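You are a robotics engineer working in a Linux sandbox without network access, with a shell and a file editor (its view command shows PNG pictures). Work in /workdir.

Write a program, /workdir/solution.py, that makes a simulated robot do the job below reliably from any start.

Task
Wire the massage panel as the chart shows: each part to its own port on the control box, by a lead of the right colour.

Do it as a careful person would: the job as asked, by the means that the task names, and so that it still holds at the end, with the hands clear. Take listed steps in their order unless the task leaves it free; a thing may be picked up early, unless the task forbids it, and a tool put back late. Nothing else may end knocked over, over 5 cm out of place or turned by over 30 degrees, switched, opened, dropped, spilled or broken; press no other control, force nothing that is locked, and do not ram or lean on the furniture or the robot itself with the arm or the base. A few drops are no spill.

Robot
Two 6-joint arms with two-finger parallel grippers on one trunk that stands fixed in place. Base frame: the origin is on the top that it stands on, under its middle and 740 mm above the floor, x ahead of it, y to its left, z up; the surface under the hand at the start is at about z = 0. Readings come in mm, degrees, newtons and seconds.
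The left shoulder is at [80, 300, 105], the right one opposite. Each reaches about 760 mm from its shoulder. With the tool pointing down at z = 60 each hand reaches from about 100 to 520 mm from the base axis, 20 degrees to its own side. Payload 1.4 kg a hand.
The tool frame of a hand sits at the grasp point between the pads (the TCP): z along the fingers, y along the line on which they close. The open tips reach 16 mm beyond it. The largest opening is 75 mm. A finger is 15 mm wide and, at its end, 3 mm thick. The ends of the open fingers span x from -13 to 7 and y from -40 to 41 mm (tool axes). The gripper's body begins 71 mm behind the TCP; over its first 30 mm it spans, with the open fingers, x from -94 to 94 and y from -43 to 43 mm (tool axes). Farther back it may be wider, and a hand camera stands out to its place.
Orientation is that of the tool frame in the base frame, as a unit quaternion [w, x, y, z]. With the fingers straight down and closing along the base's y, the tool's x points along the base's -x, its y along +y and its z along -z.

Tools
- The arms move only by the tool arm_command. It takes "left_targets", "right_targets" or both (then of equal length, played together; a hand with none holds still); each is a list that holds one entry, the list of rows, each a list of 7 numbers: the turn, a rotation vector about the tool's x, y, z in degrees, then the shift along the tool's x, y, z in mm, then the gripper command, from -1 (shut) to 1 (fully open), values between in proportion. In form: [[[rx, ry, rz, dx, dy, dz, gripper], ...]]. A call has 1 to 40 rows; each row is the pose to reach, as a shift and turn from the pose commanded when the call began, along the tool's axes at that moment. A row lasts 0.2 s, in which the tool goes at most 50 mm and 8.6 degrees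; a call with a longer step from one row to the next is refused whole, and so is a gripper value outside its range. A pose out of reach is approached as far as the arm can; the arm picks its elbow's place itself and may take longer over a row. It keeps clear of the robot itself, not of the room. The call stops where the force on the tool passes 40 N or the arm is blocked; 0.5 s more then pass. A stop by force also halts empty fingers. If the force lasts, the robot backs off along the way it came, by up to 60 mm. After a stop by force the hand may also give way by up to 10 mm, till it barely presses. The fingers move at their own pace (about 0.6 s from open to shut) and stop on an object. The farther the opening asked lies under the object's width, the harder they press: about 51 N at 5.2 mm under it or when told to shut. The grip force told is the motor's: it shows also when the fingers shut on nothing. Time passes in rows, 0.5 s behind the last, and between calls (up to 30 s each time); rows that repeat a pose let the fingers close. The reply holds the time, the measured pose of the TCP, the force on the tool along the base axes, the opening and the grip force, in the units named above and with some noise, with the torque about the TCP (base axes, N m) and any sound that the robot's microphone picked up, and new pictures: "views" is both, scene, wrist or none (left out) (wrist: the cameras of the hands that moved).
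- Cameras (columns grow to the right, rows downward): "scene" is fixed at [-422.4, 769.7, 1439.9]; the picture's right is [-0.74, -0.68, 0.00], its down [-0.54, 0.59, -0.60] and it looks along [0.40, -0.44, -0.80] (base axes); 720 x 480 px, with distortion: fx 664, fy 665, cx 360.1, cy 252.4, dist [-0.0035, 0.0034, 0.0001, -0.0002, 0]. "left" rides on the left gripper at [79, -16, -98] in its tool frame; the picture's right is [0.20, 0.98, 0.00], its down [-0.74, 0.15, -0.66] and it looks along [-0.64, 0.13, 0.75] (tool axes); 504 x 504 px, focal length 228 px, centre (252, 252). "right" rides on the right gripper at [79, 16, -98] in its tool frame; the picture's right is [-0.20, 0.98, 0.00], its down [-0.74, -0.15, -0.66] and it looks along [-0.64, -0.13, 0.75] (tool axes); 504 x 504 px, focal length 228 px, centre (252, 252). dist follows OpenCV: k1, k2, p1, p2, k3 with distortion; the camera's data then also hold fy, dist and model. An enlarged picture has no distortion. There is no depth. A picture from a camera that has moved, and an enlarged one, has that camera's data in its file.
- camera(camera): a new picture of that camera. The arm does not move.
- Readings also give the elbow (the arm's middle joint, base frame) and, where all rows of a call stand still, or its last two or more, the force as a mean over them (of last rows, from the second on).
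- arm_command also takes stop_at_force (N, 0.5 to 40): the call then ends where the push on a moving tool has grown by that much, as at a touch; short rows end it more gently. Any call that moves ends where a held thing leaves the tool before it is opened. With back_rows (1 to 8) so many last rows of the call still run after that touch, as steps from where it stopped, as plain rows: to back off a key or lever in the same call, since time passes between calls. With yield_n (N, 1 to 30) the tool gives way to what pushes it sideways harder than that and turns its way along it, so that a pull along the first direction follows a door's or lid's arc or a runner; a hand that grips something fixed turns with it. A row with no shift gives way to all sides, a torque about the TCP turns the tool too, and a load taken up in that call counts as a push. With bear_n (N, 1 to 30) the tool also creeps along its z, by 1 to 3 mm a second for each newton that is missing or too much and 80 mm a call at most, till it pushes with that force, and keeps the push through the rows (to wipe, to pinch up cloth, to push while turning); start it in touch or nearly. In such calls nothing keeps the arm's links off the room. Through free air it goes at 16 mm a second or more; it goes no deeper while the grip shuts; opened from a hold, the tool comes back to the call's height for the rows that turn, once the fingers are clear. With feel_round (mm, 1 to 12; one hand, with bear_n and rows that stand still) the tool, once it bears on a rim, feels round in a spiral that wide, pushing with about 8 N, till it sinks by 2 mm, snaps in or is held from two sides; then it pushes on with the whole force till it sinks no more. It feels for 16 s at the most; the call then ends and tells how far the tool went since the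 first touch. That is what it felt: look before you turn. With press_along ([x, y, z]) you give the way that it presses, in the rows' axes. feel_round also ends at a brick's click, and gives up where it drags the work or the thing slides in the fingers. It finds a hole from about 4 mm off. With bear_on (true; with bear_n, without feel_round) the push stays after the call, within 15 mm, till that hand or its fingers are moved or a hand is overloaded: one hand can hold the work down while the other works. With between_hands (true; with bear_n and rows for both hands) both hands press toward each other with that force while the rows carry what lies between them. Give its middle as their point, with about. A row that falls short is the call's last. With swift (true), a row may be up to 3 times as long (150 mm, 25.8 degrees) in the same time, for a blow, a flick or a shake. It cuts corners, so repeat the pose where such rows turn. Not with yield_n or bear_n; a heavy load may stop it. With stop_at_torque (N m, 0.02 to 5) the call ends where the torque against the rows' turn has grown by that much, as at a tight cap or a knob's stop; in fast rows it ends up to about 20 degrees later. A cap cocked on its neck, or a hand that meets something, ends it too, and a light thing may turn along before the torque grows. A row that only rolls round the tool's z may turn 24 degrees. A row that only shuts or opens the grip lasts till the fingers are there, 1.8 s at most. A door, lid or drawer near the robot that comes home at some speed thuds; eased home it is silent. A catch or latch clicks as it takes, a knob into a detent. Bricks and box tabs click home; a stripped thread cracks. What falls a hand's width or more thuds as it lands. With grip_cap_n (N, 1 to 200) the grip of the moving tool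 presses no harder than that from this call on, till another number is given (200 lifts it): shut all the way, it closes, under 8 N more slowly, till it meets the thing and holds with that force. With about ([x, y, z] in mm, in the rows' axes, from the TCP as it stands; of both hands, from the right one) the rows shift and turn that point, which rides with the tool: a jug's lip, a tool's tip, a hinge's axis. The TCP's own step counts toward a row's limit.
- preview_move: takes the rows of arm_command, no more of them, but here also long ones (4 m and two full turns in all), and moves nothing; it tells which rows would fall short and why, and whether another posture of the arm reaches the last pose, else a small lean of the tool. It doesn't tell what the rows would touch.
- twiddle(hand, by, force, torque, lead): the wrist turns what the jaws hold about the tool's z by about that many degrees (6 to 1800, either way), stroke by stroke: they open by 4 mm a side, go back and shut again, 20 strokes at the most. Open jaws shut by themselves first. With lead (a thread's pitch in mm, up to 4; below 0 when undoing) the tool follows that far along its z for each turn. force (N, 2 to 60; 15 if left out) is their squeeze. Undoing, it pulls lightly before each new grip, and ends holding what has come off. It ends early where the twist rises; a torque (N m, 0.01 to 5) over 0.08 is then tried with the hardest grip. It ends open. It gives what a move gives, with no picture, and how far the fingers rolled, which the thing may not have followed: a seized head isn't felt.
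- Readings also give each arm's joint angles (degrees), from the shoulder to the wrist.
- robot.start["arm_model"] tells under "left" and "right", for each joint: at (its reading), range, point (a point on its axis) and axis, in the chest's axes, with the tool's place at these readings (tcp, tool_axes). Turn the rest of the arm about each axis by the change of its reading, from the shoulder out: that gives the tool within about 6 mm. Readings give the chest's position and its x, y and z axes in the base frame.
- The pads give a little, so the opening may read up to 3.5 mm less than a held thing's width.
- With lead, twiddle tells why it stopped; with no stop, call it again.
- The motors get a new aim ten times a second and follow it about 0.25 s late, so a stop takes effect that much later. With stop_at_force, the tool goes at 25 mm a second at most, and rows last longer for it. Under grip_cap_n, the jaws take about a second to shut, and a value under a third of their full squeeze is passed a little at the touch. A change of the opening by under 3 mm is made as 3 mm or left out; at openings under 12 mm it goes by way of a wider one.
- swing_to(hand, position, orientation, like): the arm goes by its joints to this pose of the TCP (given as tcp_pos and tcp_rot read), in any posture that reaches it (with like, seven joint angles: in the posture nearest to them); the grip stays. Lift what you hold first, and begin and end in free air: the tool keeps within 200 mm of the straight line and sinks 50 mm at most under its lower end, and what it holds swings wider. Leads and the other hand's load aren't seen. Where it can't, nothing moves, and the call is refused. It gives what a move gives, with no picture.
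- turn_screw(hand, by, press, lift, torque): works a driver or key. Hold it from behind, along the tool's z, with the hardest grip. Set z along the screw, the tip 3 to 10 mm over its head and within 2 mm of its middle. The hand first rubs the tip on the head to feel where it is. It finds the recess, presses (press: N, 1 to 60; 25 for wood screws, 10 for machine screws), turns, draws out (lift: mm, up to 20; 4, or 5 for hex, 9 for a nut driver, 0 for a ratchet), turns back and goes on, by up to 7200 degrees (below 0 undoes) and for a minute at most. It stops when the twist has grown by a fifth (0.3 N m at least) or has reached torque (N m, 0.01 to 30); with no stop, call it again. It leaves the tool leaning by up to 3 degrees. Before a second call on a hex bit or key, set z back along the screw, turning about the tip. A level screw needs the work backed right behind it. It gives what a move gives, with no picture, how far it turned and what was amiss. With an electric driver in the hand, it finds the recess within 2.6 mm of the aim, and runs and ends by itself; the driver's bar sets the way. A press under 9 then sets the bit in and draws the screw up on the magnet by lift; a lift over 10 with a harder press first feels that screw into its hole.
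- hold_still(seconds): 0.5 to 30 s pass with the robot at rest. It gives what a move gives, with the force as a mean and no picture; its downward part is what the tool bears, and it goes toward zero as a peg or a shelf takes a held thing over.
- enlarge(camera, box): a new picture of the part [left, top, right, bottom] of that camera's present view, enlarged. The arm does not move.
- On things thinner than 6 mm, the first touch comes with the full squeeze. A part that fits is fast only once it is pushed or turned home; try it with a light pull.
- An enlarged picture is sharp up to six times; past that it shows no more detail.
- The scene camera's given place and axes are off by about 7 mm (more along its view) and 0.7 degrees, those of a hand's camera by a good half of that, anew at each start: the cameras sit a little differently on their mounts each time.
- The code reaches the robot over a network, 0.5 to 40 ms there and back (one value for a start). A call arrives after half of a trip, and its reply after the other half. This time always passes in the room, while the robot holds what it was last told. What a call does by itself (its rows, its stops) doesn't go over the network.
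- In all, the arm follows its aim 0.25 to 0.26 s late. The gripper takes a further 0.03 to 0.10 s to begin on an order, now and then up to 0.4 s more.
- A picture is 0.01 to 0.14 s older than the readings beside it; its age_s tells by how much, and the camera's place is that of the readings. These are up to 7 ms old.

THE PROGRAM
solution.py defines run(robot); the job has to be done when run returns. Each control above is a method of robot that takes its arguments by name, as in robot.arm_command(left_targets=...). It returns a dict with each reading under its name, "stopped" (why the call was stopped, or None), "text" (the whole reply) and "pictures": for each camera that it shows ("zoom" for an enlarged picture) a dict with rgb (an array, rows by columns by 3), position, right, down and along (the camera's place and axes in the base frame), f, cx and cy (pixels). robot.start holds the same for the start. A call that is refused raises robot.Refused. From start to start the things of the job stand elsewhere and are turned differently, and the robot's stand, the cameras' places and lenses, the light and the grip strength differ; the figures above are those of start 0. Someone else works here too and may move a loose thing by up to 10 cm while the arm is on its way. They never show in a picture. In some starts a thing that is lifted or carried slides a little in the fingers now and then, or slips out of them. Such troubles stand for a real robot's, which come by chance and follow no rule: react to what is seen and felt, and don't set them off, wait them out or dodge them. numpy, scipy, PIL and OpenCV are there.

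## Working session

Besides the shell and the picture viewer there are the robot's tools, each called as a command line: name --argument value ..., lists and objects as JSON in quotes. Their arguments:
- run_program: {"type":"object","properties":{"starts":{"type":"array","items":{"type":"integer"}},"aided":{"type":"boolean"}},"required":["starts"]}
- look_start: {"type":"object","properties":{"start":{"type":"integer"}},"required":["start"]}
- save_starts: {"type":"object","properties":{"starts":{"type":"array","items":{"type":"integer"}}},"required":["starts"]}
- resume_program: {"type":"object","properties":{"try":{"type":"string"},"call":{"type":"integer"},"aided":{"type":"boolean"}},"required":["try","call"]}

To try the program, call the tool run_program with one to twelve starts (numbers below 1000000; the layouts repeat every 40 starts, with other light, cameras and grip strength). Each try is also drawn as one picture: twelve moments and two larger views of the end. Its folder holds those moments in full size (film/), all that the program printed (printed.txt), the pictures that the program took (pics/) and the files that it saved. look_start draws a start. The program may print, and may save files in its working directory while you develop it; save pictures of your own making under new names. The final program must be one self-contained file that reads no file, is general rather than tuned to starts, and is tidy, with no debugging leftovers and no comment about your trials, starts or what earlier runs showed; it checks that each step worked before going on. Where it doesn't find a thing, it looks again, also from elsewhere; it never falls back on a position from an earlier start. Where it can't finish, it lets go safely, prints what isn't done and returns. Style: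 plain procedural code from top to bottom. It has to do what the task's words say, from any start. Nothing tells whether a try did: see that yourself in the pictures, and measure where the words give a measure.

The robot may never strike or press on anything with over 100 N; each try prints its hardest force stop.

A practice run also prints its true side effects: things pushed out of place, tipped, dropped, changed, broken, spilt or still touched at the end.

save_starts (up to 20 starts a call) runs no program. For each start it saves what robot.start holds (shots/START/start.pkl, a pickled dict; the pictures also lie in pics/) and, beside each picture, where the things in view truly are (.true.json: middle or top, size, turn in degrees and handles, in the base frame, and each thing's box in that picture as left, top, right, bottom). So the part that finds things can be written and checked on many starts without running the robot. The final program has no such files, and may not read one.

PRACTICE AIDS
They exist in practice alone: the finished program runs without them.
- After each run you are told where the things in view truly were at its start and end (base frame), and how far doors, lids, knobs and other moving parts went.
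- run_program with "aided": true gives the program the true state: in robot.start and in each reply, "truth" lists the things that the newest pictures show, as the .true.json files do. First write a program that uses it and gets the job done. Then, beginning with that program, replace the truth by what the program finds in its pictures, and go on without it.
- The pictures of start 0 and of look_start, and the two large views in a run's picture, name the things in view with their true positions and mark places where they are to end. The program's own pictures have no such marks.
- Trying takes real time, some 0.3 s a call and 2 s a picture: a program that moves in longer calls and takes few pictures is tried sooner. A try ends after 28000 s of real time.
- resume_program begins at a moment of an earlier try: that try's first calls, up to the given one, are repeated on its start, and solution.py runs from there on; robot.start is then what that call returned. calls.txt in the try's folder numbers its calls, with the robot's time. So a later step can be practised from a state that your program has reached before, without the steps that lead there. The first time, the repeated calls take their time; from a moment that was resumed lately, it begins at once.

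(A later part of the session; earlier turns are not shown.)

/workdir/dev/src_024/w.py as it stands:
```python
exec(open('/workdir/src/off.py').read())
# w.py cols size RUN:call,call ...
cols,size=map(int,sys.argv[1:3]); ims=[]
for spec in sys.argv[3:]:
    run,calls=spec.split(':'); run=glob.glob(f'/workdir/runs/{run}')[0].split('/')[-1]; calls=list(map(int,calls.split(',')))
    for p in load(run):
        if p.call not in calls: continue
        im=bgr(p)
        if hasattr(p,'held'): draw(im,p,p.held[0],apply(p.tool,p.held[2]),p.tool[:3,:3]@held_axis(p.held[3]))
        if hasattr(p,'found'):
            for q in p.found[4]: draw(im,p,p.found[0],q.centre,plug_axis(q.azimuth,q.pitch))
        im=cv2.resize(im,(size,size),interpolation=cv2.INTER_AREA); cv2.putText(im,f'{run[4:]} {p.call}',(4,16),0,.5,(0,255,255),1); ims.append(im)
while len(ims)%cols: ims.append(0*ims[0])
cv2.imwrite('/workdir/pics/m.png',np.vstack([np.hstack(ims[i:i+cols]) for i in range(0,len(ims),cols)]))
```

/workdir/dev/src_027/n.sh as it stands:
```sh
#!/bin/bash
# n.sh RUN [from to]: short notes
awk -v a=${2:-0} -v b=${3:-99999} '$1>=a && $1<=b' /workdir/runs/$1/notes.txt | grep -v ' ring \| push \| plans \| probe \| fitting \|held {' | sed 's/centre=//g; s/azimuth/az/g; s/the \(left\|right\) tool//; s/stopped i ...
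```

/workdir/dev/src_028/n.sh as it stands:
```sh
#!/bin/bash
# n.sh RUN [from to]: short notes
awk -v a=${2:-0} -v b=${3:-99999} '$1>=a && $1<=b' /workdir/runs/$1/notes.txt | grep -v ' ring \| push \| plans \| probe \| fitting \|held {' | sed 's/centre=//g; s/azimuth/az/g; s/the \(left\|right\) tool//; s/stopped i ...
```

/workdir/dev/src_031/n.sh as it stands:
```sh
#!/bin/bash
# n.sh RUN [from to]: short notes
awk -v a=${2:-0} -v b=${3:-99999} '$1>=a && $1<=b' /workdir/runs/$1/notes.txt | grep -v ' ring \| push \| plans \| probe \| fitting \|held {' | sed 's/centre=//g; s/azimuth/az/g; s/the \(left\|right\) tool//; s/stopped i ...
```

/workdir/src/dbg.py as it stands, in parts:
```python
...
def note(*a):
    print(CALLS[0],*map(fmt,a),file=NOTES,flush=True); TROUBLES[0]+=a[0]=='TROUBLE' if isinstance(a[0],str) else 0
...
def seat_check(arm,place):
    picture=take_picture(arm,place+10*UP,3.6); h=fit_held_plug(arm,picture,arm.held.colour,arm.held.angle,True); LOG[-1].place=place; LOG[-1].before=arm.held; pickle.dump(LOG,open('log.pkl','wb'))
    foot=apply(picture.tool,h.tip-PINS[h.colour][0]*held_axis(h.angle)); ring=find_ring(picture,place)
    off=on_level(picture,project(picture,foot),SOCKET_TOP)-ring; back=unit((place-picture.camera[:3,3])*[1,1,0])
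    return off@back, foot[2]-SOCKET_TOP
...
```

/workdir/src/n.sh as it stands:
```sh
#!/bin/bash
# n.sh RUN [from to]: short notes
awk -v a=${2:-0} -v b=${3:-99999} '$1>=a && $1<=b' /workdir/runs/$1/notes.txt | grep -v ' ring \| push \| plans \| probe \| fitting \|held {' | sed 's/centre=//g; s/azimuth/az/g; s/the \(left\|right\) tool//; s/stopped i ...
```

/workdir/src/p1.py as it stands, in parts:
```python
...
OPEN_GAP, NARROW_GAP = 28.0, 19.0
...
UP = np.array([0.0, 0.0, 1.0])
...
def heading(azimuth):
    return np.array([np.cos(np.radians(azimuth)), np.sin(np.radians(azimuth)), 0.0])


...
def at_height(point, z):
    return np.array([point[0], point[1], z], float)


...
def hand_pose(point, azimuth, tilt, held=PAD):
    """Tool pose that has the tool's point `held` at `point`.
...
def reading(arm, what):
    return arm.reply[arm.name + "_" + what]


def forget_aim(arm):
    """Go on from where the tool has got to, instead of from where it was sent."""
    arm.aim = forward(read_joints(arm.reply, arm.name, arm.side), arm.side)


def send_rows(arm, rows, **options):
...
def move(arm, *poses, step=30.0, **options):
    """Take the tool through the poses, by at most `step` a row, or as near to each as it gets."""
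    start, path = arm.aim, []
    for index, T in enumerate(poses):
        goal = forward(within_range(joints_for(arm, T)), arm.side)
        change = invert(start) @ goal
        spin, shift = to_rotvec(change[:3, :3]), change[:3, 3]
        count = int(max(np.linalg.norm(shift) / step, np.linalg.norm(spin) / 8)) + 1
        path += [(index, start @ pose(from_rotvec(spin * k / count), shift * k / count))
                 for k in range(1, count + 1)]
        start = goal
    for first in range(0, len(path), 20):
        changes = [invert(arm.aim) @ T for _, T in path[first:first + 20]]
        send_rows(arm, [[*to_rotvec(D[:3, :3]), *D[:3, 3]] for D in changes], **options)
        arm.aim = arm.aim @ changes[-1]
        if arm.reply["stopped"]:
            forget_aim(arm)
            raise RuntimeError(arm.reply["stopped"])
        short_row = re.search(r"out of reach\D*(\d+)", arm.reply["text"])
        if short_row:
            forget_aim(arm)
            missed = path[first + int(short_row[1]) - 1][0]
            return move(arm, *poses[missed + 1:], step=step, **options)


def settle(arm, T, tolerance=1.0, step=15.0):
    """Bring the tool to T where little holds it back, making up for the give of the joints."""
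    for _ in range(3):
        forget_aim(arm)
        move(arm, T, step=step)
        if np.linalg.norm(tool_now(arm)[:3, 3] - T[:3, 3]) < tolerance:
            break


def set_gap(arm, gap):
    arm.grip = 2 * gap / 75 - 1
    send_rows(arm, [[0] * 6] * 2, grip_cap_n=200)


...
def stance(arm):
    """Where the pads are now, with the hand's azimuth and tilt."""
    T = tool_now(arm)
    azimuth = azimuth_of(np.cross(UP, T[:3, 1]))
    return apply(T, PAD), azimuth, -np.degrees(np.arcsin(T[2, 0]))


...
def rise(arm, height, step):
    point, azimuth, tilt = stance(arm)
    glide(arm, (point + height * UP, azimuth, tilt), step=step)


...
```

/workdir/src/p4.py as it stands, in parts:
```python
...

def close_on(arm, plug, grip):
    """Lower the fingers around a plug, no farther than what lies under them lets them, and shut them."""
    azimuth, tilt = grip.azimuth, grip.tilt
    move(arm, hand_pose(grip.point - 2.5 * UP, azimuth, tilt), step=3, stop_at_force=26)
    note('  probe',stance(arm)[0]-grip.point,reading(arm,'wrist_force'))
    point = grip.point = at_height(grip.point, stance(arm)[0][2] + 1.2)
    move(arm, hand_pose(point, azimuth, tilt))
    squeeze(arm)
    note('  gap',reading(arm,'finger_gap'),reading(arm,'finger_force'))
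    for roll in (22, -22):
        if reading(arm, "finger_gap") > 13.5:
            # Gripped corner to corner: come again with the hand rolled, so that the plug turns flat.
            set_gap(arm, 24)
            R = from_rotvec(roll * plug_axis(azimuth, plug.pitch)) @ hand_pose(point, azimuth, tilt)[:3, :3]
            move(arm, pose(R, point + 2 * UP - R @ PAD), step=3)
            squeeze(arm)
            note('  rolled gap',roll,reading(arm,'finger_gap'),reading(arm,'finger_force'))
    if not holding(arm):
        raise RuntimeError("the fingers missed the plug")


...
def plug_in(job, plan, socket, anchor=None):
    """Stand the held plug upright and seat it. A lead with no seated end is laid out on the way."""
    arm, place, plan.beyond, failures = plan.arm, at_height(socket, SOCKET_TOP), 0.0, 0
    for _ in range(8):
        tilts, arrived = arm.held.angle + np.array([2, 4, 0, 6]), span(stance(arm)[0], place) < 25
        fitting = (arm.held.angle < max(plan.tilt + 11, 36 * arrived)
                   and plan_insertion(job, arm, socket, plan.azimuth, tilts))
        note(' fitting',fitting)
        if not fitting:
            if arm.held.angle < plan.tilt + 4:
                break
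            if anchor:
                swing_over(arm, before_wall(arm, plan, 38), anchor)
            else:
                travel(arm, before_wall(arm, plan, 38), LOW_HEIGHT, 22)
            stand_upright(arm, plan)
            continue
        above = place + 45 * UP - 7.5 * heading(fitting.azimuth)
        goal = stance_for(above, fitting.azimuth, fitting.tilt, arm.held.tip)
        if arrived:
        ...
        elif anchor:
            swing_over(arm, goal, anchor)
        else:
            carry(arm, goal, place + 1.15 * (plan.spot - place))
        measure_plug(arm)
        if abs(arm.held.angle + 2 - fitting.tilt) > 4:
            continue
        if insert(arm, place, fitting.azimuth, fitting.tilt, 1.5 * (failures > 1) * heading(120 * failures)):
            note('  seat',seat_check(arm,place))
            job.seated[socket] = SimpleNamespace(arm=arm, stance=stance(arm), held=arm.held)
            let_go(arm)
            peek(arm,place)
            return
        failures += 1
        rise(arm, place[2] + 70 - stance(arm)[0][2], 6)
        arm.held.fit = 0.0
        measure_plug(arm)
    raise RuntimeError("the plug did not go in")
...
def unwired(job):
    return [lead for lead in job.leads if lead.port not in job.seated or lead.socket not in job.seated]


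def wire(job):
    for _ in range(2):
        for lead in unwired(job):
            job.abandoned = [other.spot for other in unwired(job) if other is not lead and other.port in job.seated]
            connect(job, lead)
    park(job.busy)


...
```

```bash
cd /workdir/runs && ls | tail -30; grep -n 'probe\|TROUBLE\|CHECK\|gap' 038_start69/notes.txt | head -40 | cut -c1-200; cat ../src/dbg.py
```

```text
036_start17
036_start18
036_start2
036_start40
036_start44
036_start99
037_start15
037_start19
037_start20
037_start24
037_start25
037_start26
037_start27
037_start3
037_start5
037_start55
037_start6
037_start63
038_start11
038_start12
038_start21
038_start22
038_start28
038_start42
038_start46
038_start64
038_start67
038_start69
038_start7
038_start8
6:55 pick {centre=(-155.6 -109.6 5.8) azimuth=265.3 pitch=-0.21 roll=0 fit=1.01} {cost=20.0 point=(-155.0 -102.6 5.8) azimuth=265.3 tilt=5 gap=28.0 back=7}
7:59   probe (0.1 -0.1 -1.1) [-0.10 0.50 1.10]
8:61   gap 11.0 53.0
40:109 pick {centre=(-36.6 244.4 11.6) azimuth=41.7 pitch=31.5 roll=0 fit=1.04} {cost=0.00 point=(-41.0 240.4 15.3) azimuth=41.7 tilt=-15 gap=28.0 back=7}
41:112   probe (0.1 -0.9 -2.3) [-0.20 0.00 0.20]
42:114   gap 11.3 52.7
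75:163 pick {centre=(-160.7 -240.6 4.6) azimuth=172.5 pitch=-0.25 roll=0 fit=1.02} {cost=0.00 point=(-153.8 -241.5 4.6) azimuth=172.5 tilt=-15 gap=28.0 back=7}
76:167   probe (-2.1 0.5 5.1) [7.3 -3.6 19.9]
77:169   gap 10.7 52.8
125:242 TROUBLE the panel has shifted
132:262 pick {centre=(-153.1 -167.3 10.4) azimuth=165.9 pitch=8.5 roll=45 fit=0.96} {cost=10.0 point=(-146.4 -169.0 11.4) azimuth=165.9 tilt=-5 gap=28.0 back=7}
133:265   probe (3.0 4.6 -1.0) [2.4 0.60 9.1]
134:267   gap 10.7 53.2
137:271   probe (1.3 0.0 -0.1) [3.2 -1.8 16.2]
138:273   gap 0.00 40.4
139:273 TROUBLE the fingers missed the plug
144:283 pick {centre=(-155.9 -173.5 5.2) azimuth=163.4 pitch=-1.7 roll=0 fit=0.96} {cost=20.0 point=(-149.2 -175.5 5.0) azimuth=163.4 tilt=5 gap=28.0 back=7}
146:286 TROUBLE stopped in row 6 (right hand): the force on the tool changed by as much as was asked; the commanded pose now lies on the row's line, as far along as the tool got
151:296 pick {centre=(-155.4 -174.3 5.4) azimuth=162.6 pitch=-2.9 roll=0 fit=0.95} {cost=20.0 point=(-148.7 -176.4 5.1) azimuth=162.6 tilt=5 gap=28.0 back=7}
153:301 TROUBLE stopped in row 6 (right hand): the force on the tool changed by as much as was asked; the commanded pose now lies on the row's line, as far along as the tool got
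159:313 pick {centre=(-156.2 -173.8 4.7) azimuth=163.3 pitch=-2.4 roll=0 fit=0.98} {cost=20.0 point=(-149.5 -175.8 4.4) azimuth=163.3 tilt=5 gap=28.0 back=7}
161:317 TROUBLE stopped in row 5 (right hand): the force on the tool changed by as much as was asked; the commanded pose now lies on the row's line, as far along as the tool got
178:360 TROUBLE no blue lead is in reach
193:399 TROUBLE no blue lead is in reach
210:443 TROUBLE no blue lead is in reach


# ---- development only
import pickle, sys, copy
np.set_printoptions(precision=1, suppress=True, linewidth=170, legacy='1.25')
LOG=[]; TRUTH=[None]; CALLS=[0]; ROBOT=[None]
class Spy:
    def __init__(s,r): s.r=r; s.start=r.start; s.Refused=r.Refused; ROBOT[0]=s
    def __getattr__(s,n):
        f=getattr(s.r,n)
        def g(**k):
            o=f(**k); CALLS[0]+=1
            if o.get('pictures'): TRUTH[0]=o.get('truth')
            if o.get('stopped'): note('STOP',o['stopped'])
            if 'out of reach' in o['text']: note('  short',[l[55:] for l in o['text'].split('\n') if 'out of reach' in l],sys._getframe(4).f_code.co_name)
            if 'heard' in o['text'] and 'feel_round' not in k: note([l for l in o['text'].split('\n') if 'heard' in l])
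            return o
        return g
NOTES=open('notes.txt','w')
def fmt(a):
    if isinstance(a,SimpleNamespace): return '{'+' '.join(f'{k}={fmt(v)}' for k,v in vars(a).items() if k not in('picture','arm','colour','tip','eye'))+'}'
    if isinstance(a,(list,tuple)): return '['+' '.join(fmt(v) for v in a)+']'
    if isinstance(a,np.ndarray): return '('+' '.join('%.1f'%v for v in a.ravel())+')'
    if isinstance(a,(float,np.floating)): return '%.2f'%a if abs(a)<1.5 else '%.1f'%a
    return str(a)
TROUBLES=[0]
class Enough(Exception): pass
def note(*a):
    print(CALLS[0],*map(fmt,a),file=NOTES,flush=True); TROUBLES[0]+=a[0]=='TROUBLE' if isinstance(a[0],str) else 0
_tp=take_picture
def take_picture(arm,*a,**k):
    p=_tp(arm,*a,**k); q=SimpleNamespace(**{x:y for x,y in vars(p).items() if x!='rgb'})
    q.truth=[t for t in TRUTH[0] or [] if 'plug' in t['name']]; q.error=arm.error.copy(); q.arm=arm.name; q.mount=arm.mount; q.table=arm.table; q.call=CALLS[0]; q.gap=reading(arm,'finger_gap')
    q.tag=sys._getframe(1).f_code.co_name; q.by=sys._getframe(2).f_code.co_name; LOG.append(q); pickle.dump(LOG,open('log.pkl','wb'))
    return p
_sh=fit_held_plug
def fit_held_plug(arm,picture,colour,angle,*a):
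    h=_sh(arm,picture,colour,angle,*a); c=h.tip-nose(colour)*held_axis(h.angle); LOG[-1].held=(colour,angle,c,h.angle); LOG[-1].args=a; LOG[-1].by=sys._getframe(2).f_code.co_name; pickle.dump(LOG,open('log.pkl','wb'))
    C=np.mean([a.error[6:9] for a in JOB[0].arms],0)*[1,1,0]; P=apply(picture.tool,c)
    t=[t for t in LOG[-1].truth if np.linalg.norm(t['centre']+C-P)<25]
    note('  held',h,'tilt %.1f'%np.degrees(np.arccos(-(picture.tool[:3,:3]@held_axis(h.angle))[2])),[x.get('tilt') for x in t]); return h
_fp=find_plugs
def find_plugs(job,arm,picture,colour,middle,radius,pitch):
    o=_fp(job,arm,picture,colour,middle,radius,pitch); LOG[-1].found=(colour,middle,radius,pitch,o); pickle.dump(LOG,open('log.pkl','wb')); note(' look',arm.name,middle,o); return o
_fa=find_again
def find_again(arm,picture,earlier):
    o=_fa(arm,picture,earlier); LOG[-1].found=(earlier.colour,earlier,0,0,[o]); pickle.dump(LOG,open('log.pkl','wb')); return o
JOB=[None]; PEEK=[]
def peek(arm,P):
    if not PEEKING: return
    if not PEEK: PEEK.append(ROBOT[0].camera(camera='scene')['pictures']['scene'])
    s=PEEK[0]; d=np.array([0,P[1]*.6,110])-arm.error[6:9]-s['position']; z=d@s['along']; u=s['cx']+s['f']*(d@s['right'])/z; v=s['cy']+s['f']*(d@s['down'])/z; h=260*s['f']/z
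    ROBOT[0].enlarge(camera='scene',box=[int(max(0,u-h*1.3)),int(max(0,v-h)),int(min(720,u+h*1.3)),int(min(480,v+h))]); SCENES.append(CALLS[0]); pickle.dump(SCENES,open('scenes.pkl','wb'))
SCENES=[]
def seat_check(arm,place):
    picture=take_picture(arm,place+10*UP,3.6); h=fit_held_plug(arm,picture,arm.held.colour,arm.held.angle,True); LOG[-1].place=place; LOG[-1].before=arm.held; pickle.dump(LOG,open('log.pkl','wb'))
    foot=apply(picture.tool,h.tip-PINS[h.colour][0]*held_axis(h.angle)); ring=find_ring(picture,place)
    off=on_level(picture,project(picture,foot),SOCKET_TOP)-ring; back=unit((place-picture.camera[:3,3])*[1,1,0])
    return off@back, foot[2]-SOCKET_TOP
FORCED=[]
def FORCE(lead):
    if lead.name in UNPLUG and lead.name not in FORCED: FORCED.append(lead.name); note('FORCED UNPLUG'); return True
def checkpoint(job,*name):
    JOB[0]=job; note('=====',*name,'t',job.busy.reply['t'])
    every=list({id(a):a for a in job.arms+[job.busy]}.values())
    for a in every: a.robot=None; a.reply={k:v for k,v in a.reply.items() if k not in('pictures','truth')}; a.lens=dict(a.lens)
    pickle.dump(job,open(f'job{CALLS[0]}.pkl','wb'))
    for a in every: a.robot=ROBOT[0]
    if TROUBLES[0]>=LIMIT or name[0]==UPTO: raise Enough
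_run=run
def run(robot):
    try: run2(robot)
    except Enough: print('enough')
def run2(robot):
    robot=Spy(robot)
    if not RESUME: return _run(robot)
    job=pickle.load(open(f'/workdir/runs/{RESUME[0]}/job{RESUME[1]}.pkl','rb')); CALLS[0]=RESUME[1]
    for a in job.arms+[job.busy]: a.robot=robot
    wire(job); print([l.name for l in unwired(job)])
```

```bash
cd /workdir/src && cat w.py; python3 w.py 3 520 038_start69:162,163,170,283,296,313 2>&1 | tail -3; ls /workdir/runs/038_start69/pics | sed -n 20,50p
```

```text
exec(open('/workdir/src/off.py').read())
# w.py cols size RUN:call,call ...
cols,size=map(int,sys.argv[1:3]); ims=[]
def circ(im,p,c,r):
    P=np.array([c+r*heading(a) for a in range(0,360,10)])
    if apply(invert(p.camera),P)[:,2].min()>20: cv2.polylines(im,[(project(p,P)*16).clip(-1e5,1e5).astype('i4')],True,(255,0,255),1,cv2.LINE_AA,4)
for spec in sys.argv[3:]:
    run,calls=spec.split(':'); run=glob.glob(f'/workdir/runs/{run}')[0].split('/')[-1]
    calls=[c for x in calls.split(',') for c in (range(int(x.split('-')[0]),int(x.split('-')[-1])+1))]
    for p in load(run):
        if p.call not in calls: continue
        im=bgr(p)
        if hasattr(p,'held'): draw(im,p,p.held[0],apply(p.tool,p.held[2]),p.tool[:3,:3]@held_axis(p.held[3]))
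        if hasattr(p,'found'):
            for q in p.found[4]: draw(im,p,p.found[0],q.centre,plug_axis(q.azimuth,q.pitch))
        for m in MOTORS: circ(im,p,m,MOTOR_RADIUS)
        for s in SOCKETS: circ(im,p,s,7.7)
        im=cv2.resize(im,(size,size),interpolation=cv2.INTER_AREA); cv2.putText(im,f'{run[9:]} {p.call} {p.by[:8]}',(4,16),0,.5,(0,255,255),1); ims.append(im)
while len(ims)%cols: ims.append(0*ims[0])
cv2.imwrite('/workdir/pics/m.png',np.vstack([np.hstack(ims[i:i+cols]) for i in range(0,len(ims),cols)]))
019_left.png
021_left.json
021_left.png
025_zoom.json
025_zoom.png
027_zoom.json
027_zoom.png
031_right.json
031_right.png
034_right.json
034_right.png
036_right.json
036_right.png
039_right.json
039_right.png
041_right.json
041_right.png
044_right.json
044_right.png
046_right.json
046_right.png
051_zoom.json
051_zoom.png
053_zoom.json
053_zoom.png
058_left.json
058_left.png
061_zoom.json
061_zoom.png
067_zoom.json
067_zoom.png
```

View /workdir/pics/m.png

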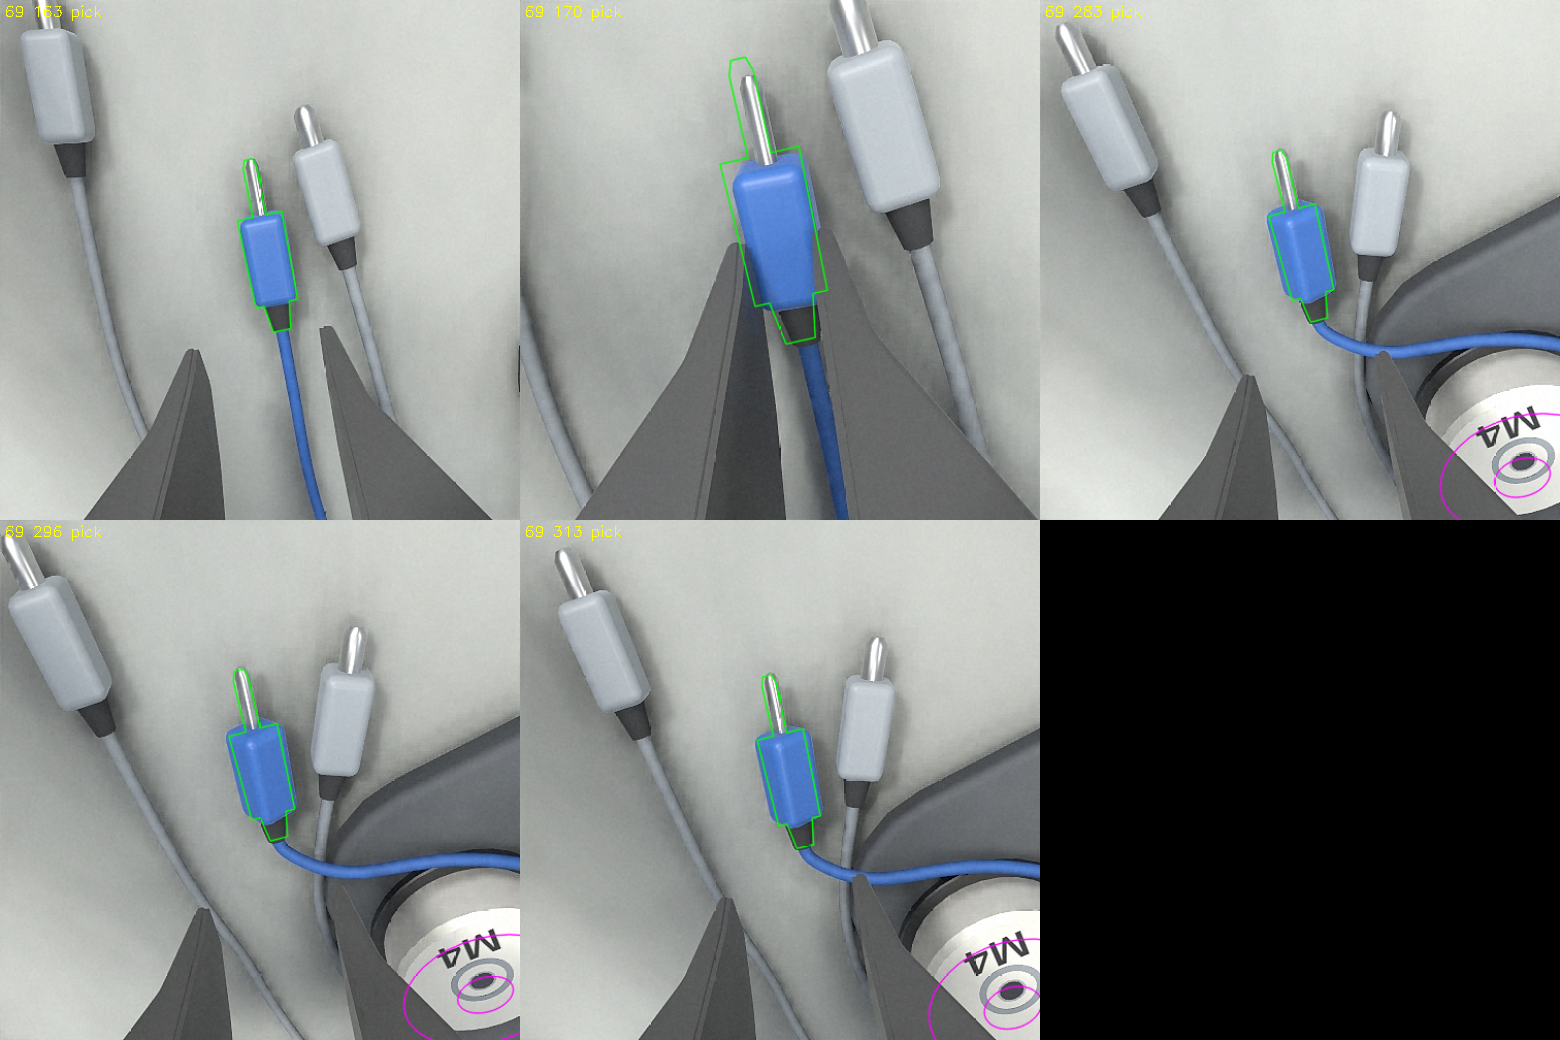

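```bash
cd /workdir/src && grep -n '=====' ../runs/038_start7/notes.txt | cut -c1-80; awk '/===== HEAT 1/{f=1} /===== M4 0/{f=0} f' ../runs/038_start7/notes.txt | grep -v ' ring \| push \| plans ' | sed 's/centre=//g; s/azimuth/az/g' | cut -c1-170 | head -90
```

```text
4:53 ===== BATT 0 t 88.9
37:102 ===== BATT 1 t 158.3
73:160 ===== HAND 0 t 240.3
105:210 ===== HAND 1 t 314.6
139:263 ===== M1 0 t 385.6
172:310 ===== M1 1 t 450.1
217:370 ===== M1 1 t 513.5
250:422 ===== M2 0 t 582.9
283:470 ===== M2 1 t 654.8
320:532 ===== M3 0 t 736.3
358:593 ===== M3 1 t 827.0
413:666 ===== HEAT 0 t 907.5
446:717 ===== HEAT 1 t 979.0
565:908 ===== HEAT 1 t 1214.6
573:927 ===== HEAT 1 t 1245.6
615:996 ===== M4 0 t 1340.4
659:1061 ===== M4 1 t 1428.1
717 ===== HEAT 1 t 979.0
721  look right (-10.0 -251.0 15.0) [{(-8.6 -234.8 11.8) az=271.5 pitch=28.4 roll=0 fit=0.94}]
723  side {(-8.6 -234.8 11.8) az=271.5 pitch=28.4 roll=0 fit=0.94} {(-6.5 -231.6 7.0) az=265.9 pitch=13.5 roll=0 fit=0.96}
723 free {(-6.5 -231.6 7.0) az=265.9 pitch=13.5 roll=0 fit=0.96} right {wall=[(-68.5 -125.1 36.0) 240 17] az=-123.3 tilt=41 cost=168.4}
726 pick {(-6.3 -232.9 5.9) az=261.7 pitch=3.4 roll=0 fit=0.96} {cost=0.00 point=(-5.3 -226.0 6.3) az=261.7 tilt=-15 gap=28.0 back=7}
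729   probe (-1.0 0.4 -1.2) [1.40 1.5 5.1]
731   gap 11.1 55.1
732   held {angle=66.0 ahead=6.0 fit=2.2} tilt 81.0 [80]
734   held {angle=66.0 ahead=6.0 fit=2.3} tilt 81.2 [81]
734  fitting False
737   held {angle=66.0 ahead=6.0 fit=2.6} tilt 48.9 [49]
739    rim (0.0 1.5 0.0) 0.94
748    rim (-1.8 -1.5 0.0) 0.97
750   held {angle=18.0 ahead=2.8 fit=2.3} tilt 1.4 [23]
753   held {angle=41.0 ahead=5.4 fit=2.8} tilt 28.5 [27]
753  fitting {cost=0.00 az=-123.3 tilt=43.0}
756   held {angle=40.0 ahead=5.2 fit=2.6} tilt 3.0 [3]
759   hop 0 aim (4.1 6.3 -6.2) tip (2.5 5.2 -1.7) miss (-2.3 -3.7) [-1.6 -1.40 6.7]
762   hop 1 aim (1.8 2.6 -6.2) tip (2.1 2.3 -2.4) miss (-0.6 0.1) [0.60 -0.80 3.5]
763   feel (-2.0 -0.1 -8.9) [-9.8 -10.8 24.6] False
764   feel (0.2 4.3 -12.9) [-11.6 -14.1 31.1] False
765   eased (1.8 4.7 -2.9) [-3.1 -4.2 11.7]
766   held {angle=47.0 ahead=4.4 fit=2.3} tilt 1.6 [5]
766   depth 2.2 {angle=47.0 ahead=4.4 fit=2.3}
768   held {angle=55.0 ahead=4.6 fit=2.9} tilt 12.0 [8]
768  fitting False
771   held {angle=54.0 ahead=4.6 fit=2.7} tilt 37.2 [34]
773    rim (0.0 1.8 0.0) 0.93
783    rim (-0.2 0.2 0.0) 0.97
785   held {angle=32.0 ahead=3.2 fit=2.4} tilt 15.1 [33]
788   held {angle=52.0 ahead=4.6 fit=2.7} tilt 35.6 [34]
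788  fitting False
790   held {angle=52.0 ahead=4.6 fit=2.7} tilt 35.3 [34]
792    rim (0.0 0.5 0.0) 0.94
800    rim (-0.2 0.8 0.0) 0.97
802   held {angle=42.0 ahead=4.0 fit=2.3} tilt 25.0 [32]
805   held {angle=51.0 ahead=4.6 fit=2.7} tilt 35.0 [34]
805  fitting {cost=0.00 az=-123.3 tilt=53.0}
808   held {angle=53.0 ahead=4.6 fit=2.7} tilt 0.4 [3]
811   hop 0 aim (4.1 6.3 -5.6) tip (6.6 7.2 -1.1) miss (-3.7 -3.8) [0.20 0.60 2.6]
814   hop 1 aim (0.4 2.4 -5.6) tip (0.5 3.8 -2.8) miss (10.9 -0.6) [-1.8 -2.4 5.1]
817   hop 2 aim (9.1 2.0 -5.6) tip (12.3 3.7 -1.7) miss (-9.4 -0.3) [-1.10 0.10 3.7]
820   hop 3 aim (1.6 1.8 -5.6) tip (1.8 3.1 -2.7) miss (-4.7 -8.1) [-2.9 -2.4 6.8]
823   hop 4 aim (-2.1 -4.7 -5.6) tip (0.8 -2.7 -2.2) miss (2.1 6.1) [-0.60 -1.5 5.1]
826   hop 5 aim (-0.5 0.2 -5.6) tip (1.6 1.5 -2.8) miss (1.2 1.9) [-0.40 -0.10 2.6]
829   hop 6 aim (0.5 1.7 -5.6) tip (1.9 2.2 -2.8) miss (-2.0 -2.8) [-1.00 -1.30 3.9]
832   held {angle=51.0 ahead=4.6 fit=2.7} tilt 2.0 [3]
832  fitting {cost=0.00 az=-123.3 tilt=53.0}
834   held {angle=51.0 ahead=4.6 fit=2.6} tilt 2.1 [3]
839   hop 0 aim (4.1 6.3 -6.0) tip (4.7 7.0 -1.5) miss (-4.0 -7.5) [-0.90 -0.50 2.3]
842   hop 1 aim (0.1 -1.2 -6.0) tip (0.5 0.9 -2.5) miss (2.8 2.5) [-0.10 0.70 2.9]
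845   hop 2 aim (2.4 0.8 -6.0) tip (2.9 2.4 -3.1) miss (0.3 0.9) [-0.90 -0.30 2.1]
848   hop 3 aim (2.7 1.5 -6.0) tip (2.7 3.1 -2.8) miss (0.6 0.4) [-0.90 0.20 2.8]
849   feel (-3.1 1.6 -10.0) [-14.0 -16.6 25.0] False
850 STOP stopped in row 5 (right hand): the force on the tool passed its limit at 42 N (the readings are from after the stop); the commanded pose is now the measured one
850   feel (-0.7 5.7 -0.3) [-4.6 -5.8 6.8] False
851   eased (-0.3 5.7 -0.6) [-3.7 -4.6 5.3]
852   held {angle=52.0 ahead=4.0 fit=2.2} tilt 5.6 [3]
852   depth 0.08 {angle=52.0 ahead=4.0 fit=2.2}
854   held {angle=55.0 ahead=4.2 fit=2.5} tilt 0.4 [4]
854  fitting False
857   held {angle=62.0 ahead=4.4 fit=2.5} tilt 44.9 [42]
859    rim (0.5 1.2 0.0) 0.94
866    rim (0.0 0.2 0.0) 0.97
868   held {angle=52.0 ahead=4.0 fit=2.2} tilt 33.9 [40]
870   held {angle=50.0 ahead=4.0 fit=2.2} tilt 32.1 [39]
872   held {angle=51.0 ahead=4.0 fit=2.2} tilt 33.6 [39]
874   held {angle=49.0 ahead=3.8 fit=2.2} tilt 31.7 [39]
877   held {angle=64.0 ahead=4.2 fit=2.6} tilt 50.4 [42]
877  fitting False
879   held {angle=63.0 ahead=4.2 fit=2.7} tilt 46.1 [39]
881    rim (-0.5 2.0 0.0) 0.94
890    rim (-0.8 -0.5 0.0) 0.97
892   held {angle=23.0 ahead=1.8 fit=2.3} tilt 6.0 [25]
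895   held {angle=44.0 ahead=3.8 fit=2.7} tilt 30.0 [28]
895 TROUBLE the plug did not go in
908 panel (0.3 0.5) 0.10 0.63
908 ===== HEAT 1 t 1214.6
912  look right (-10.0 -251.0 15.0) [{(-8.1 -227.7 5.8) az=213.1 pitch=-0.14 roll=0 fit=0.82}]
912 free {(-8.1 -227.7 5.8) az=213.1 pitch=-0.14 roll=0 fit=0.82} right {wall=[(-68.5 -125.1 36.0) 240 17] az=-123.3 tilt=41 cost=178.4}
914 pick {(-15.7 -228.3 5.4) az=216.7 pitch=2.1 roll=0 fit=0.74} {cost=10.0 point=(-10.1 -224.1 5.7) az=216.7 tilt=-5 gap=28.0 back=7}
919   probe (1.1 -0.1 0.4) [-0.40 0.40 4.4]
921   gap 0.00 42.2
921 TROUBLE the fingers missed the plug
927 panel (-0.3 -0.1) 0.00 0.64
927 ===== HEAT 1 t 1245.6
931  look right (-10.2 -222.7 15.0) [{(-49.6 -203.4 5.9) az=171.9 pitch=0.55 roll=0 fit=0.76}]
931 free {(-49.6 -203.4 5.9) az=171.9 pitch=0.55 roll=0 fit=0.76} right {wall=[(-68.5 -125.1 36.0) 240 17] az=-123.3 tilt=41 cost=173.4}
933 pick {(-52.2 -203.8 10.7) az=166.2 pitch=25.9 roll=0 fit=0.75} {cost=0.00 point=(-46.1 -205.3 13.7) az=166.2 tilt=-15 gap=28.0 back=7}
938   probe (0.5 0.4 -0.7) [0.10 0.00 1.10]
```

```bash
cd /workdir/runs && grep -h ' seat ' 038_*/notes.txt | awk '{gsub(/[\[\]]/,""); print $3, $4}' | python3 -c "
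import sys,numpy as np
a=np.array([list(map(float,l.split())) for l in sys.stdin]); print(len(a)); print(np.percentile(a,[0,2,10,50,90,98,100],axis=0))"
```

```text
156
[[-8.7   -5.1  ]
 [-8.19  -3.19 ]
 [-5.55  -1.28 ]
 [-0.425  1.35 ]
 [ 2.3    3.05 ]
 [ 6.46   4.69 ]
 [27.4    8.7  ]]
```

```bash
cd /workdir/src && cp -r /workdir/src /workdir/dev/src_038 2>/dev/null; python3 - <<'E'
import re
p=open('p4.py').read()
def rep(a,b):
    global p
    assert p.count(a)==1,a
    p=p.replace(a,b)
rep('''def close_on(arm, plug, grip):
    """Lower the fingers around a plug, no farther than what lies under them lets them, and shut them."""
    azimuth, tilt = grip.azimuth, grip.tilt
    move(arm, hand_pose(grip.point - 2.5 * UP, azimuth, tilt), step=3, stop_at_force=26)
    note('  probe',stance(arm)[0]-grip.point,reading(arm,'wrist_force'))
    point = grip.point = at_height(grip.point, stance(arm)[0][2] + 1.2)
''','''def lower_around(arm, grip):
    """Lower the fingers around a plug as far as what lies under them lets them; return where they are to shut.

    If one comes down on a neighbouring plug, they try again closer to the sides of this one.
    """
    for attempt, aside in enumerate((0, 0, 2, -2)):
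        point = grip.point + aside * heading(grip.azimuth + 90)
        if attempt:
            rise(arm, max(point[2] + 14 - stance(arm)[0][2], 4), 5)
            set_gap(arm, NARROW_GAP)
            settle(arm, hand_pose(point + 13 * UP, grip.azimuth, grip.tilt))
        move(arm, hand_pose(point - 2.5 * UP, grip.azimuth, grip.tilt), step=3, stop_at_force=26)
        note('  probe',stance(arm)[0]-point,reading(arm,'wrist_force'))
        if stance(arm)[0][2] < point[2] + 3.3 or (reading(arm, "wrist_force")[2] < 15 and not arm.reply["stopped"]):
            break
        note('  BLOCKED')
    return at_height(point, stance(arm)[0][2] + 1.2)


def close_on(arm, plug, grip):
    """Take hold of the plug that lies under the open fingers."""
    azimuth, tilt = grip.azimuth, grip.tilt
    point = grip.point = lower_around(arm, grip)
''')
rep('''        fitting = (arm.held.angle < max(plan.tilt + 11, 36 * arrived)
''','''        fitting = (arm.held.angle < np.clip(plan.tilt + 11, 36 * arrived, 48)
''')
rep('''            if arm.held.angle < plan.tilt + 4:
                break
''','''            if arm.held.angle < plan.tilt + 4 or (arrived and not anchor):
                break
''')
rep('''            note('  seat',seat_check(arm,place))
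''','')
rep('''    for _ in range(2):
        for lead in unwired(job):
''','''    for _ in range(3):
        job.missed = []
        for lead in unwired(job):
''')
open('p4.py','w').write(p)
p=open('p1.py').read()
rep('''    """Take the tool through the poses, by at most `step` a row, or as near to each as it gets."""
''','''    """Take the tool through the poses, by at most `step` a row, or as near to each as it gets.

    A stop that was not asked for is a setback.
    """
''')
rep('''            forget_aim(arm)
            raise RuntimeError(arm.reply["stopped"])
''','''            forget_aim(arm)
            if "stop_at_force" in options:
                return
            raise RuntimeError(arm.reply["stopped"])
''')
open('p1.py','w').write(p)
E
grep -n 'stop_at_force' p?.py; cd ../runs; for r in 038_start8 038_start21 038_start22 037_start26; do echo $r; awk '/===== M4 0/{f=1} /===== M4 1/{f=0} f' $r/notes.txt | grep 'look\|TROUBLE\|pick\|DRAW\|plans' | sed 's/centre=//g; s/azimuth/az/g' | cut -c1-190 | grep -v '\[\]$' | head -14; done
```

```text
p1.py:297:            if "stop_at_force" in options:
p4.py:308:        move(arm, hand_pose(point - 2.5 * UP, grip.azimuth, grip.tilt), step=3, stop_at_force=26)
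038_start8
695 plans [[left {az=110 tilt=17 cost=68.1 spot=(-10.0 -263.0 15.0)}] [right {az=130 tilt=17 cost=88.1 spot=(-10.0 -263.0 15.0)}]]
722  look left (80.0 120.0 6.0) [{(79.4 148.6 41.5) az=176.5 pitch=-1.6 roll=0 fit=0.56}]
725  look right (80.0 -120.0 6.0) [{(79.4 -146.3 42.4) az=187.0 pitch=-2.9 roll=0 fit=0.59}]
725 TROUBLE no grey lead is in reach
731 plans [[left {az=110 tilt=17 cost=68.1 spot=(-10.0 -263.0 15.0)}] [right {az=130 tilt=17 cost=88.1 spot=(-10.0 -263.0 15.0)}]]
743  look right (-92.1 -284.6 6.0) [{(-206.1 -348.2 5.9) az=187.3 pitch=-0.24 roll=0 fit=0.57}]
749  look right (37.9 -264.6 6.0) [{(77.4 -312.3 6.0) az=5.1 pitch=1.50 roll=0 fit=0.60} {(80.9 -144.9 42.4) az=205.4 pitch=3.1 roll=0 fit=0.56}]
758  look left (37.9 155.4 6.0) [{(78.3 147.5 41.9) az=172.2 pitch=0.34 roll=0 fit=0.68} {(9.9 48.3 42.8) az=141.3 pitch=-6.8 roll=0 fit=0.61}]
761  look right (37.9 -84.6 6.0) [{(80.7 -147.0 42.8) az=183.8 pitch=4.5 roll=0 fit=0.60}]
761 TROUBLE no grey lead is in reach
767 plans [[left {az=110 tilt=17 cost=68.1 spot=(-10.0 -263.0 15.0)}] [right {az=130 tilt=17 cost=88.1 spot=(-10.0 -263.0 15.0)}]]
769  look left (-160.4 235.8 6.0) [{(-85.5 147.2 45.7) az=158.3 pitch=9.8 roll=0 fit=0.57}]
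773  look right (-160.4 -344.2 6.0) [{(-205.9 -348.5 5.9) az=186.2 pitch=-2.2 roll=0 fit=0.76}]
776  look left (-160.4 90.8 6.0) [{(-81.7 144.4 42.3) az=186.9 pitch=-0.16 roll=0 fit=0.58}]
038_start21
702 plans [[left {az=110 tilt=17 cost=68.1 spot=(-10.0 -263.0 15.0)}] [right {az=120 tilt=17 cost=78.1 spot=(-10.0 -263.0 15.0)}]]
715  look left (-50.4 320.0 6.0) [{(48.0 325.0 6.2) az=0.22 pitch=3.3 roll=0 fit=0.57}]
721  look left (79.6 300.0 6.0) [{(50.0 326.3 6.2) az=0.64 pitch=3.8 roll=0 fit=0.71}]
733  look left (79.7 120.0 6.0) [{(79.7 148.6 42.8) az=174.3 pitch=-1.05 roll=0 fit=0.56} {(39.6 86.5 23.2) az=51.5 pitch=30.9 roll=0 fit=0.56}]
736 pick {(34.5 92.5 27.1) az=32.9 pitch=46.6 roll=0 fit=0.33} {cost=40.0 point=(30.5 89.9 32.2) az=42.9 tilt=5 gap=28.0 back=7}
736 TROUBLE the plug can't be taken where it was seen
743 plans [[left {az=110 tilt=17 cost=68.1 spot=(-10.0 -263.0 15.0)}] [right {az=120 tilt=17 cost=78.1 spot=(-10.0 -263.0 15.0)}]]
755  look left (-50.4 320.0 6.0) [{(48.1 325.8 6.3) az=0.07 pitch=3.2 roll=0 fit=0.59}]
761  look left (79.6 300.0 6.0) [{(49.8 325.3 6.0) az=359.9 pitch=2.7 roll=0 fit=0.72}]
773  look left (79.7 120.0 6.0) [{(78.3 147.0 42.5) az=176.2 pitch=-3.6 roll=0 fit=0.63} {(39.9 85.5 22.9) az=50.2 pitch=30.8 roll=0 fit=0.56}]
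776 pick {(36.7 91.1 26.7) az=33.4 pitch=45.1 roll=0 fit=0.32} {cost=40.0 point=(32.6 88.4 31.7) az=43.4 tilt=5 gap=28.0 back=7}
776 TROUBLE the plug can't be taken where it was seen
783 plans [[left {az=110 tilt=17 cost=68.1 spot=(-10.0 -263.0 15.0)}] [right {az=120 tilt=17 cost=78.1 spot=(-10.0 -263.0 15.0)}]]
795  look left (-50.4 320.0 6.0) [{(48.4 324.8 6.3) az=359.0 pitch=3.2 roll=0 fit=0.56}]
038_start22
677 plans [[left {az=110 tilt=17 cost=68.1 spot=(-10.0 -263.0 15.0)}] [right {az=130 tilt=17 cost=88.1 spot=(-10.0 -263.0 15.0)}]]
695  look right (80.0 -300.0 6.0) [{(47.5 -346.1 6.1) az=348.8 pitch=2.8 roll=0 fit=0.68}]
704  look left (80.0 120.0 6.0) [{(78.2 149.3 42.3) az=177.9 pitch=-4.4 roll=0 fit=0.59}]
707  look right (80.0 -120.0 6.0) [{(78.0 -147.8 42.3) az=188.8 pitch=-3.6 roll=0 fit=0.60}]
707 DRAW OUT {(47.5 -346.1 6.1) az=348.8 pitch=2.8 roll=0 fit=0.68} (58.9 -11.6 0.0)
709 pick {(46.2 -343.8 5.6) az=350.1 pitch=2.0 roll=0 fit=0.70} {cost=72.0 point=(45.2 -343.6 5.6) az=530.1 tilt=10 gap=28.0 back=1}
719 plans [[left {az=110 tilt=17 cost=68.1 spot=(-10.0 -263.0 15.0)}] [right {az=130 tilt=17 cost=88.1 spot=(-10.0 -263.0 15.0)}]]
738  look right (80.0 -300.0 6.0) [{(104.6 -354.4 6.0) az=350.0 pitch=3.6 roll=0 fit=0.64}]
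747  look left (80.0 120.0 6.0) [{(77.6 148.2 42.1) az=178.0 pitch=-4.7 roll=0 fit=0.59}]
750  look right (80.0 -120.0 6.0) [{(78.2 -147.4 42.3) az=188.8 pitch=-3.5 roll=0 fit=0.63}]
750 TROUBLE no grey lead is in reach
758 plans [[left {az=110 tilt=17 cost=68.1 spot=(-10.0 -263.0 15.0)}] [right {az=130 tilt=17 cost=89.7 spot=(-10.0 -263.0 15.0)}]]
770  look right (-92.3 -286.7 6.0) [{(-173.2 -312.6 3.7) az=172.1 pitch=6.4 roll=0 fit=0.78}]
772 pick {(-174.6 -310.7 4.6) az=170.7 pitch=-0.49 roll=0 fit=0.79} {cost=0.00 point=(-167.7 -311.9 4.5) az=170.7 tilt=-15 gap=28.0 back=7}
037_start26
721 plans [[left {az=110 tilt=17 cost=68.1 spot=(-10.0 -263.0 15.0)}] [right {az=130 tilt=17 cost=88.1 spot=(-10.0 -263.0 15.0)}]]
741  look right (80.0 -300.0 6.0) [{(97.1 -293.1 5.8) az=10.1 pitch=1.18 roll=0 fit=0.68}]
744  look left (-40.0 130.0 6.0) [{(11.4 16.0 42.1) az=135.1 pitch=-1.7 roll=0 fit=0.60} {(17.7 87.1 18.5) az=132.3 pitch=16.7 roll=0 fit=0.56}]
746 pick {(4.6 86.4 20.6) az=144.4 pitch=-10.8 roll=45 fit=0.23} None
746 TROUBLE the plug can't be taken where it was seen
752 plans [[left {az=110 tilt=17 cost=68.1 spot=(-10.0 -263.0 15.0)}] [right {az=130 tilt=17 cost=88.1 spot=(-10.0 -263.0 15.0)}]]
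771  look right (80.0 -300.0 6.0) [{(96.9 -294.8 6.0) az=7.8 pitch=1.32 roll=0 fit=0.73}]
780  look left (80.0 120.0 6.0) [{(2.1 85.2 16.1) az=135.1 pitch=-2.0 roll=0 fit=0.58} {(-15.0 89.6 15.9) az=118.3 pitch=-0.48 roll=0 fit=0.56}]
783  look right (80.0 -120.0 6.0) [{(79.1 -147.4 41.9) az=190.3 pitch=-2.3 roll=0 fit=0.62}]
783 TROUBLE no grey lead is in reach
789 plans [[left {az=110 tilt=17 cost=68.1 spot=(-10.0 -263.0 15.0)}] [right {az=130 tilt=17 cost=88.1 spot=(-10.0 -263.0 15.0)}]]
801  look right (-92.1 -284.6 6.0) [{(-184.0 -339.8 6.1) az=189.9 pitch=2.8 roll=0 fit=0.85}]
803 pick {(-184.0 -339.2 4.5) az=189.3 pitch=-2.6 roll=0 fit=0.87} {cost=0.00 point=(-177.1 -338.1 4.2) az=189.3 tilt=-15 gap=28.0 back=7}
```

```bash
cd /workdir/src && ./n.sh 038_start22 719 730 | grep look; ./n.sh 038_start8 695 706 | grep look; ./n.sh 037_start26 721 730 | grep look; ./n.sh 038_start21 702 710 | grep look; ./n.sh 038_start21 795 900 | grep -v '\[\]$' | head -12
```

```text
722  look left (-170.0 145.0 6.0) []
726  look right (-170.0 -145.0 6.0) []
729  look left (-50.0 320.0 6.0) []
697  look left (-170.0 145.0 6.0) []
701  look right (-170.0 -145.0 6.0) []
704  look left (-50.0 320.0 6.0) []
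723  look left (-170.0 290.0 6.0) []
725  look left (-170.0 145.0 6.0) []
729  look right (-170.0 -145.0 6.0) []
706  look right (-170.2 -290.1 6.0) []
709  look left (-170.3 144.9 6.0) []
795  look left (-50.4 320.0 6.0) [{(48.4 324.8 6.3) az=359.0 pitch=3.2 roll=0 fit=0.56}]
801  look left (79.6 300.0 6.0) [{(50.2 326.7 5.9) az=359.7 pitch=2.1 roll=0 fit=0.72}]
807  look left (-40.3 130.0 6.0) [{(8.9 18.5 42.8) az=144.2 pitch=5.0 roll=0 fit=0.55}]
813  look left (79.7 120.0 6.0) [{(78.2 147.9 42.7) az=177.1 pitch=-3.8 roll=0 fit=0.59}]
816  look right (79.8 -120.0 6.0) [{(78.4 -146.9 42.1) az=188.9 pitch=-2.0 roll=0 fit=0.59}]
816 DRAW OUT {(50.2 326.7 5.9) az=359.7 pitch=2.1 roll=0 fit=0.72} (60.0 -0.3 0.0)
819 pick {(49.8 324.3 5.5) az=358.3 pitch=0.16 roll=0 fit=0.73} {cost=72.0 point=(48.8 324.4 5.5) az=538.3 tilt=10 gap=28.0 back=1}
825   gap 11.1 56.0
829 ===== M4 0 t 1266.1
842  look left (-50.4 320.0 6.0) [{(-175.2 332.6 6.0) az=179.5 pitch=-0.93 roll=0 fit=0.58}]
844 pick {(-176.5 331.2 5.0) az=177.6 pitch=0.05 roll=0 fit=0.78} {cost=0.00 point=(-169.5 330.9 5.0) az=177.6 tilt=-15 gap=28.0 back=7}
849   gap 11.1 56.1
```

```bash
cd /workdir/src && ./n.sh 038_start22 719 722| cut -c1-100; grep -n 'look' ../runs/038_start22/notes.txt | tail -28 | head -5 | cut -c1-100; grep 'look' ../runs/038_start8/notes.txt | awk '$1>=695 && $1<=702' | cut -c1-100; python3 w.py 3 520 038_start22:720-726 038_start8:696-701 038_start21:703-705 2>&1 | tail -3
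```

```text
719 ===== M4 0 t 1050.7
722  look left (-170.0 145.0 6.0) []
276:475  look left (-50.0 320.0 6.0) [{centre=(-130.6 315.8 5.6) azimuth=170.4 pitch=0.87 roll=0 fit
308:524  look left (-10.0 199.0 15.0) [{centre=(-26.4 209.9 5.8) azimuth=113.8 pitch=1.38 roll=0 fit
344:573  look left (-170.0 145.0 6.0) [{centre=(-163.5 258.1 5.2) azimuth=183.1 pitch=-0.99 roll=0 f
376:625  look right (-10.0 -251.0 15.0) [{centre=(-18.6 -236.1 16.3) azimuth=268.4 pitch=46.4 roll=0
411:679  look left (-170.0 145.0 6.0) []
697  look left (-170.0 145.0 6.0) []
701  look right (-170.0 -145.0 6.0) []
```

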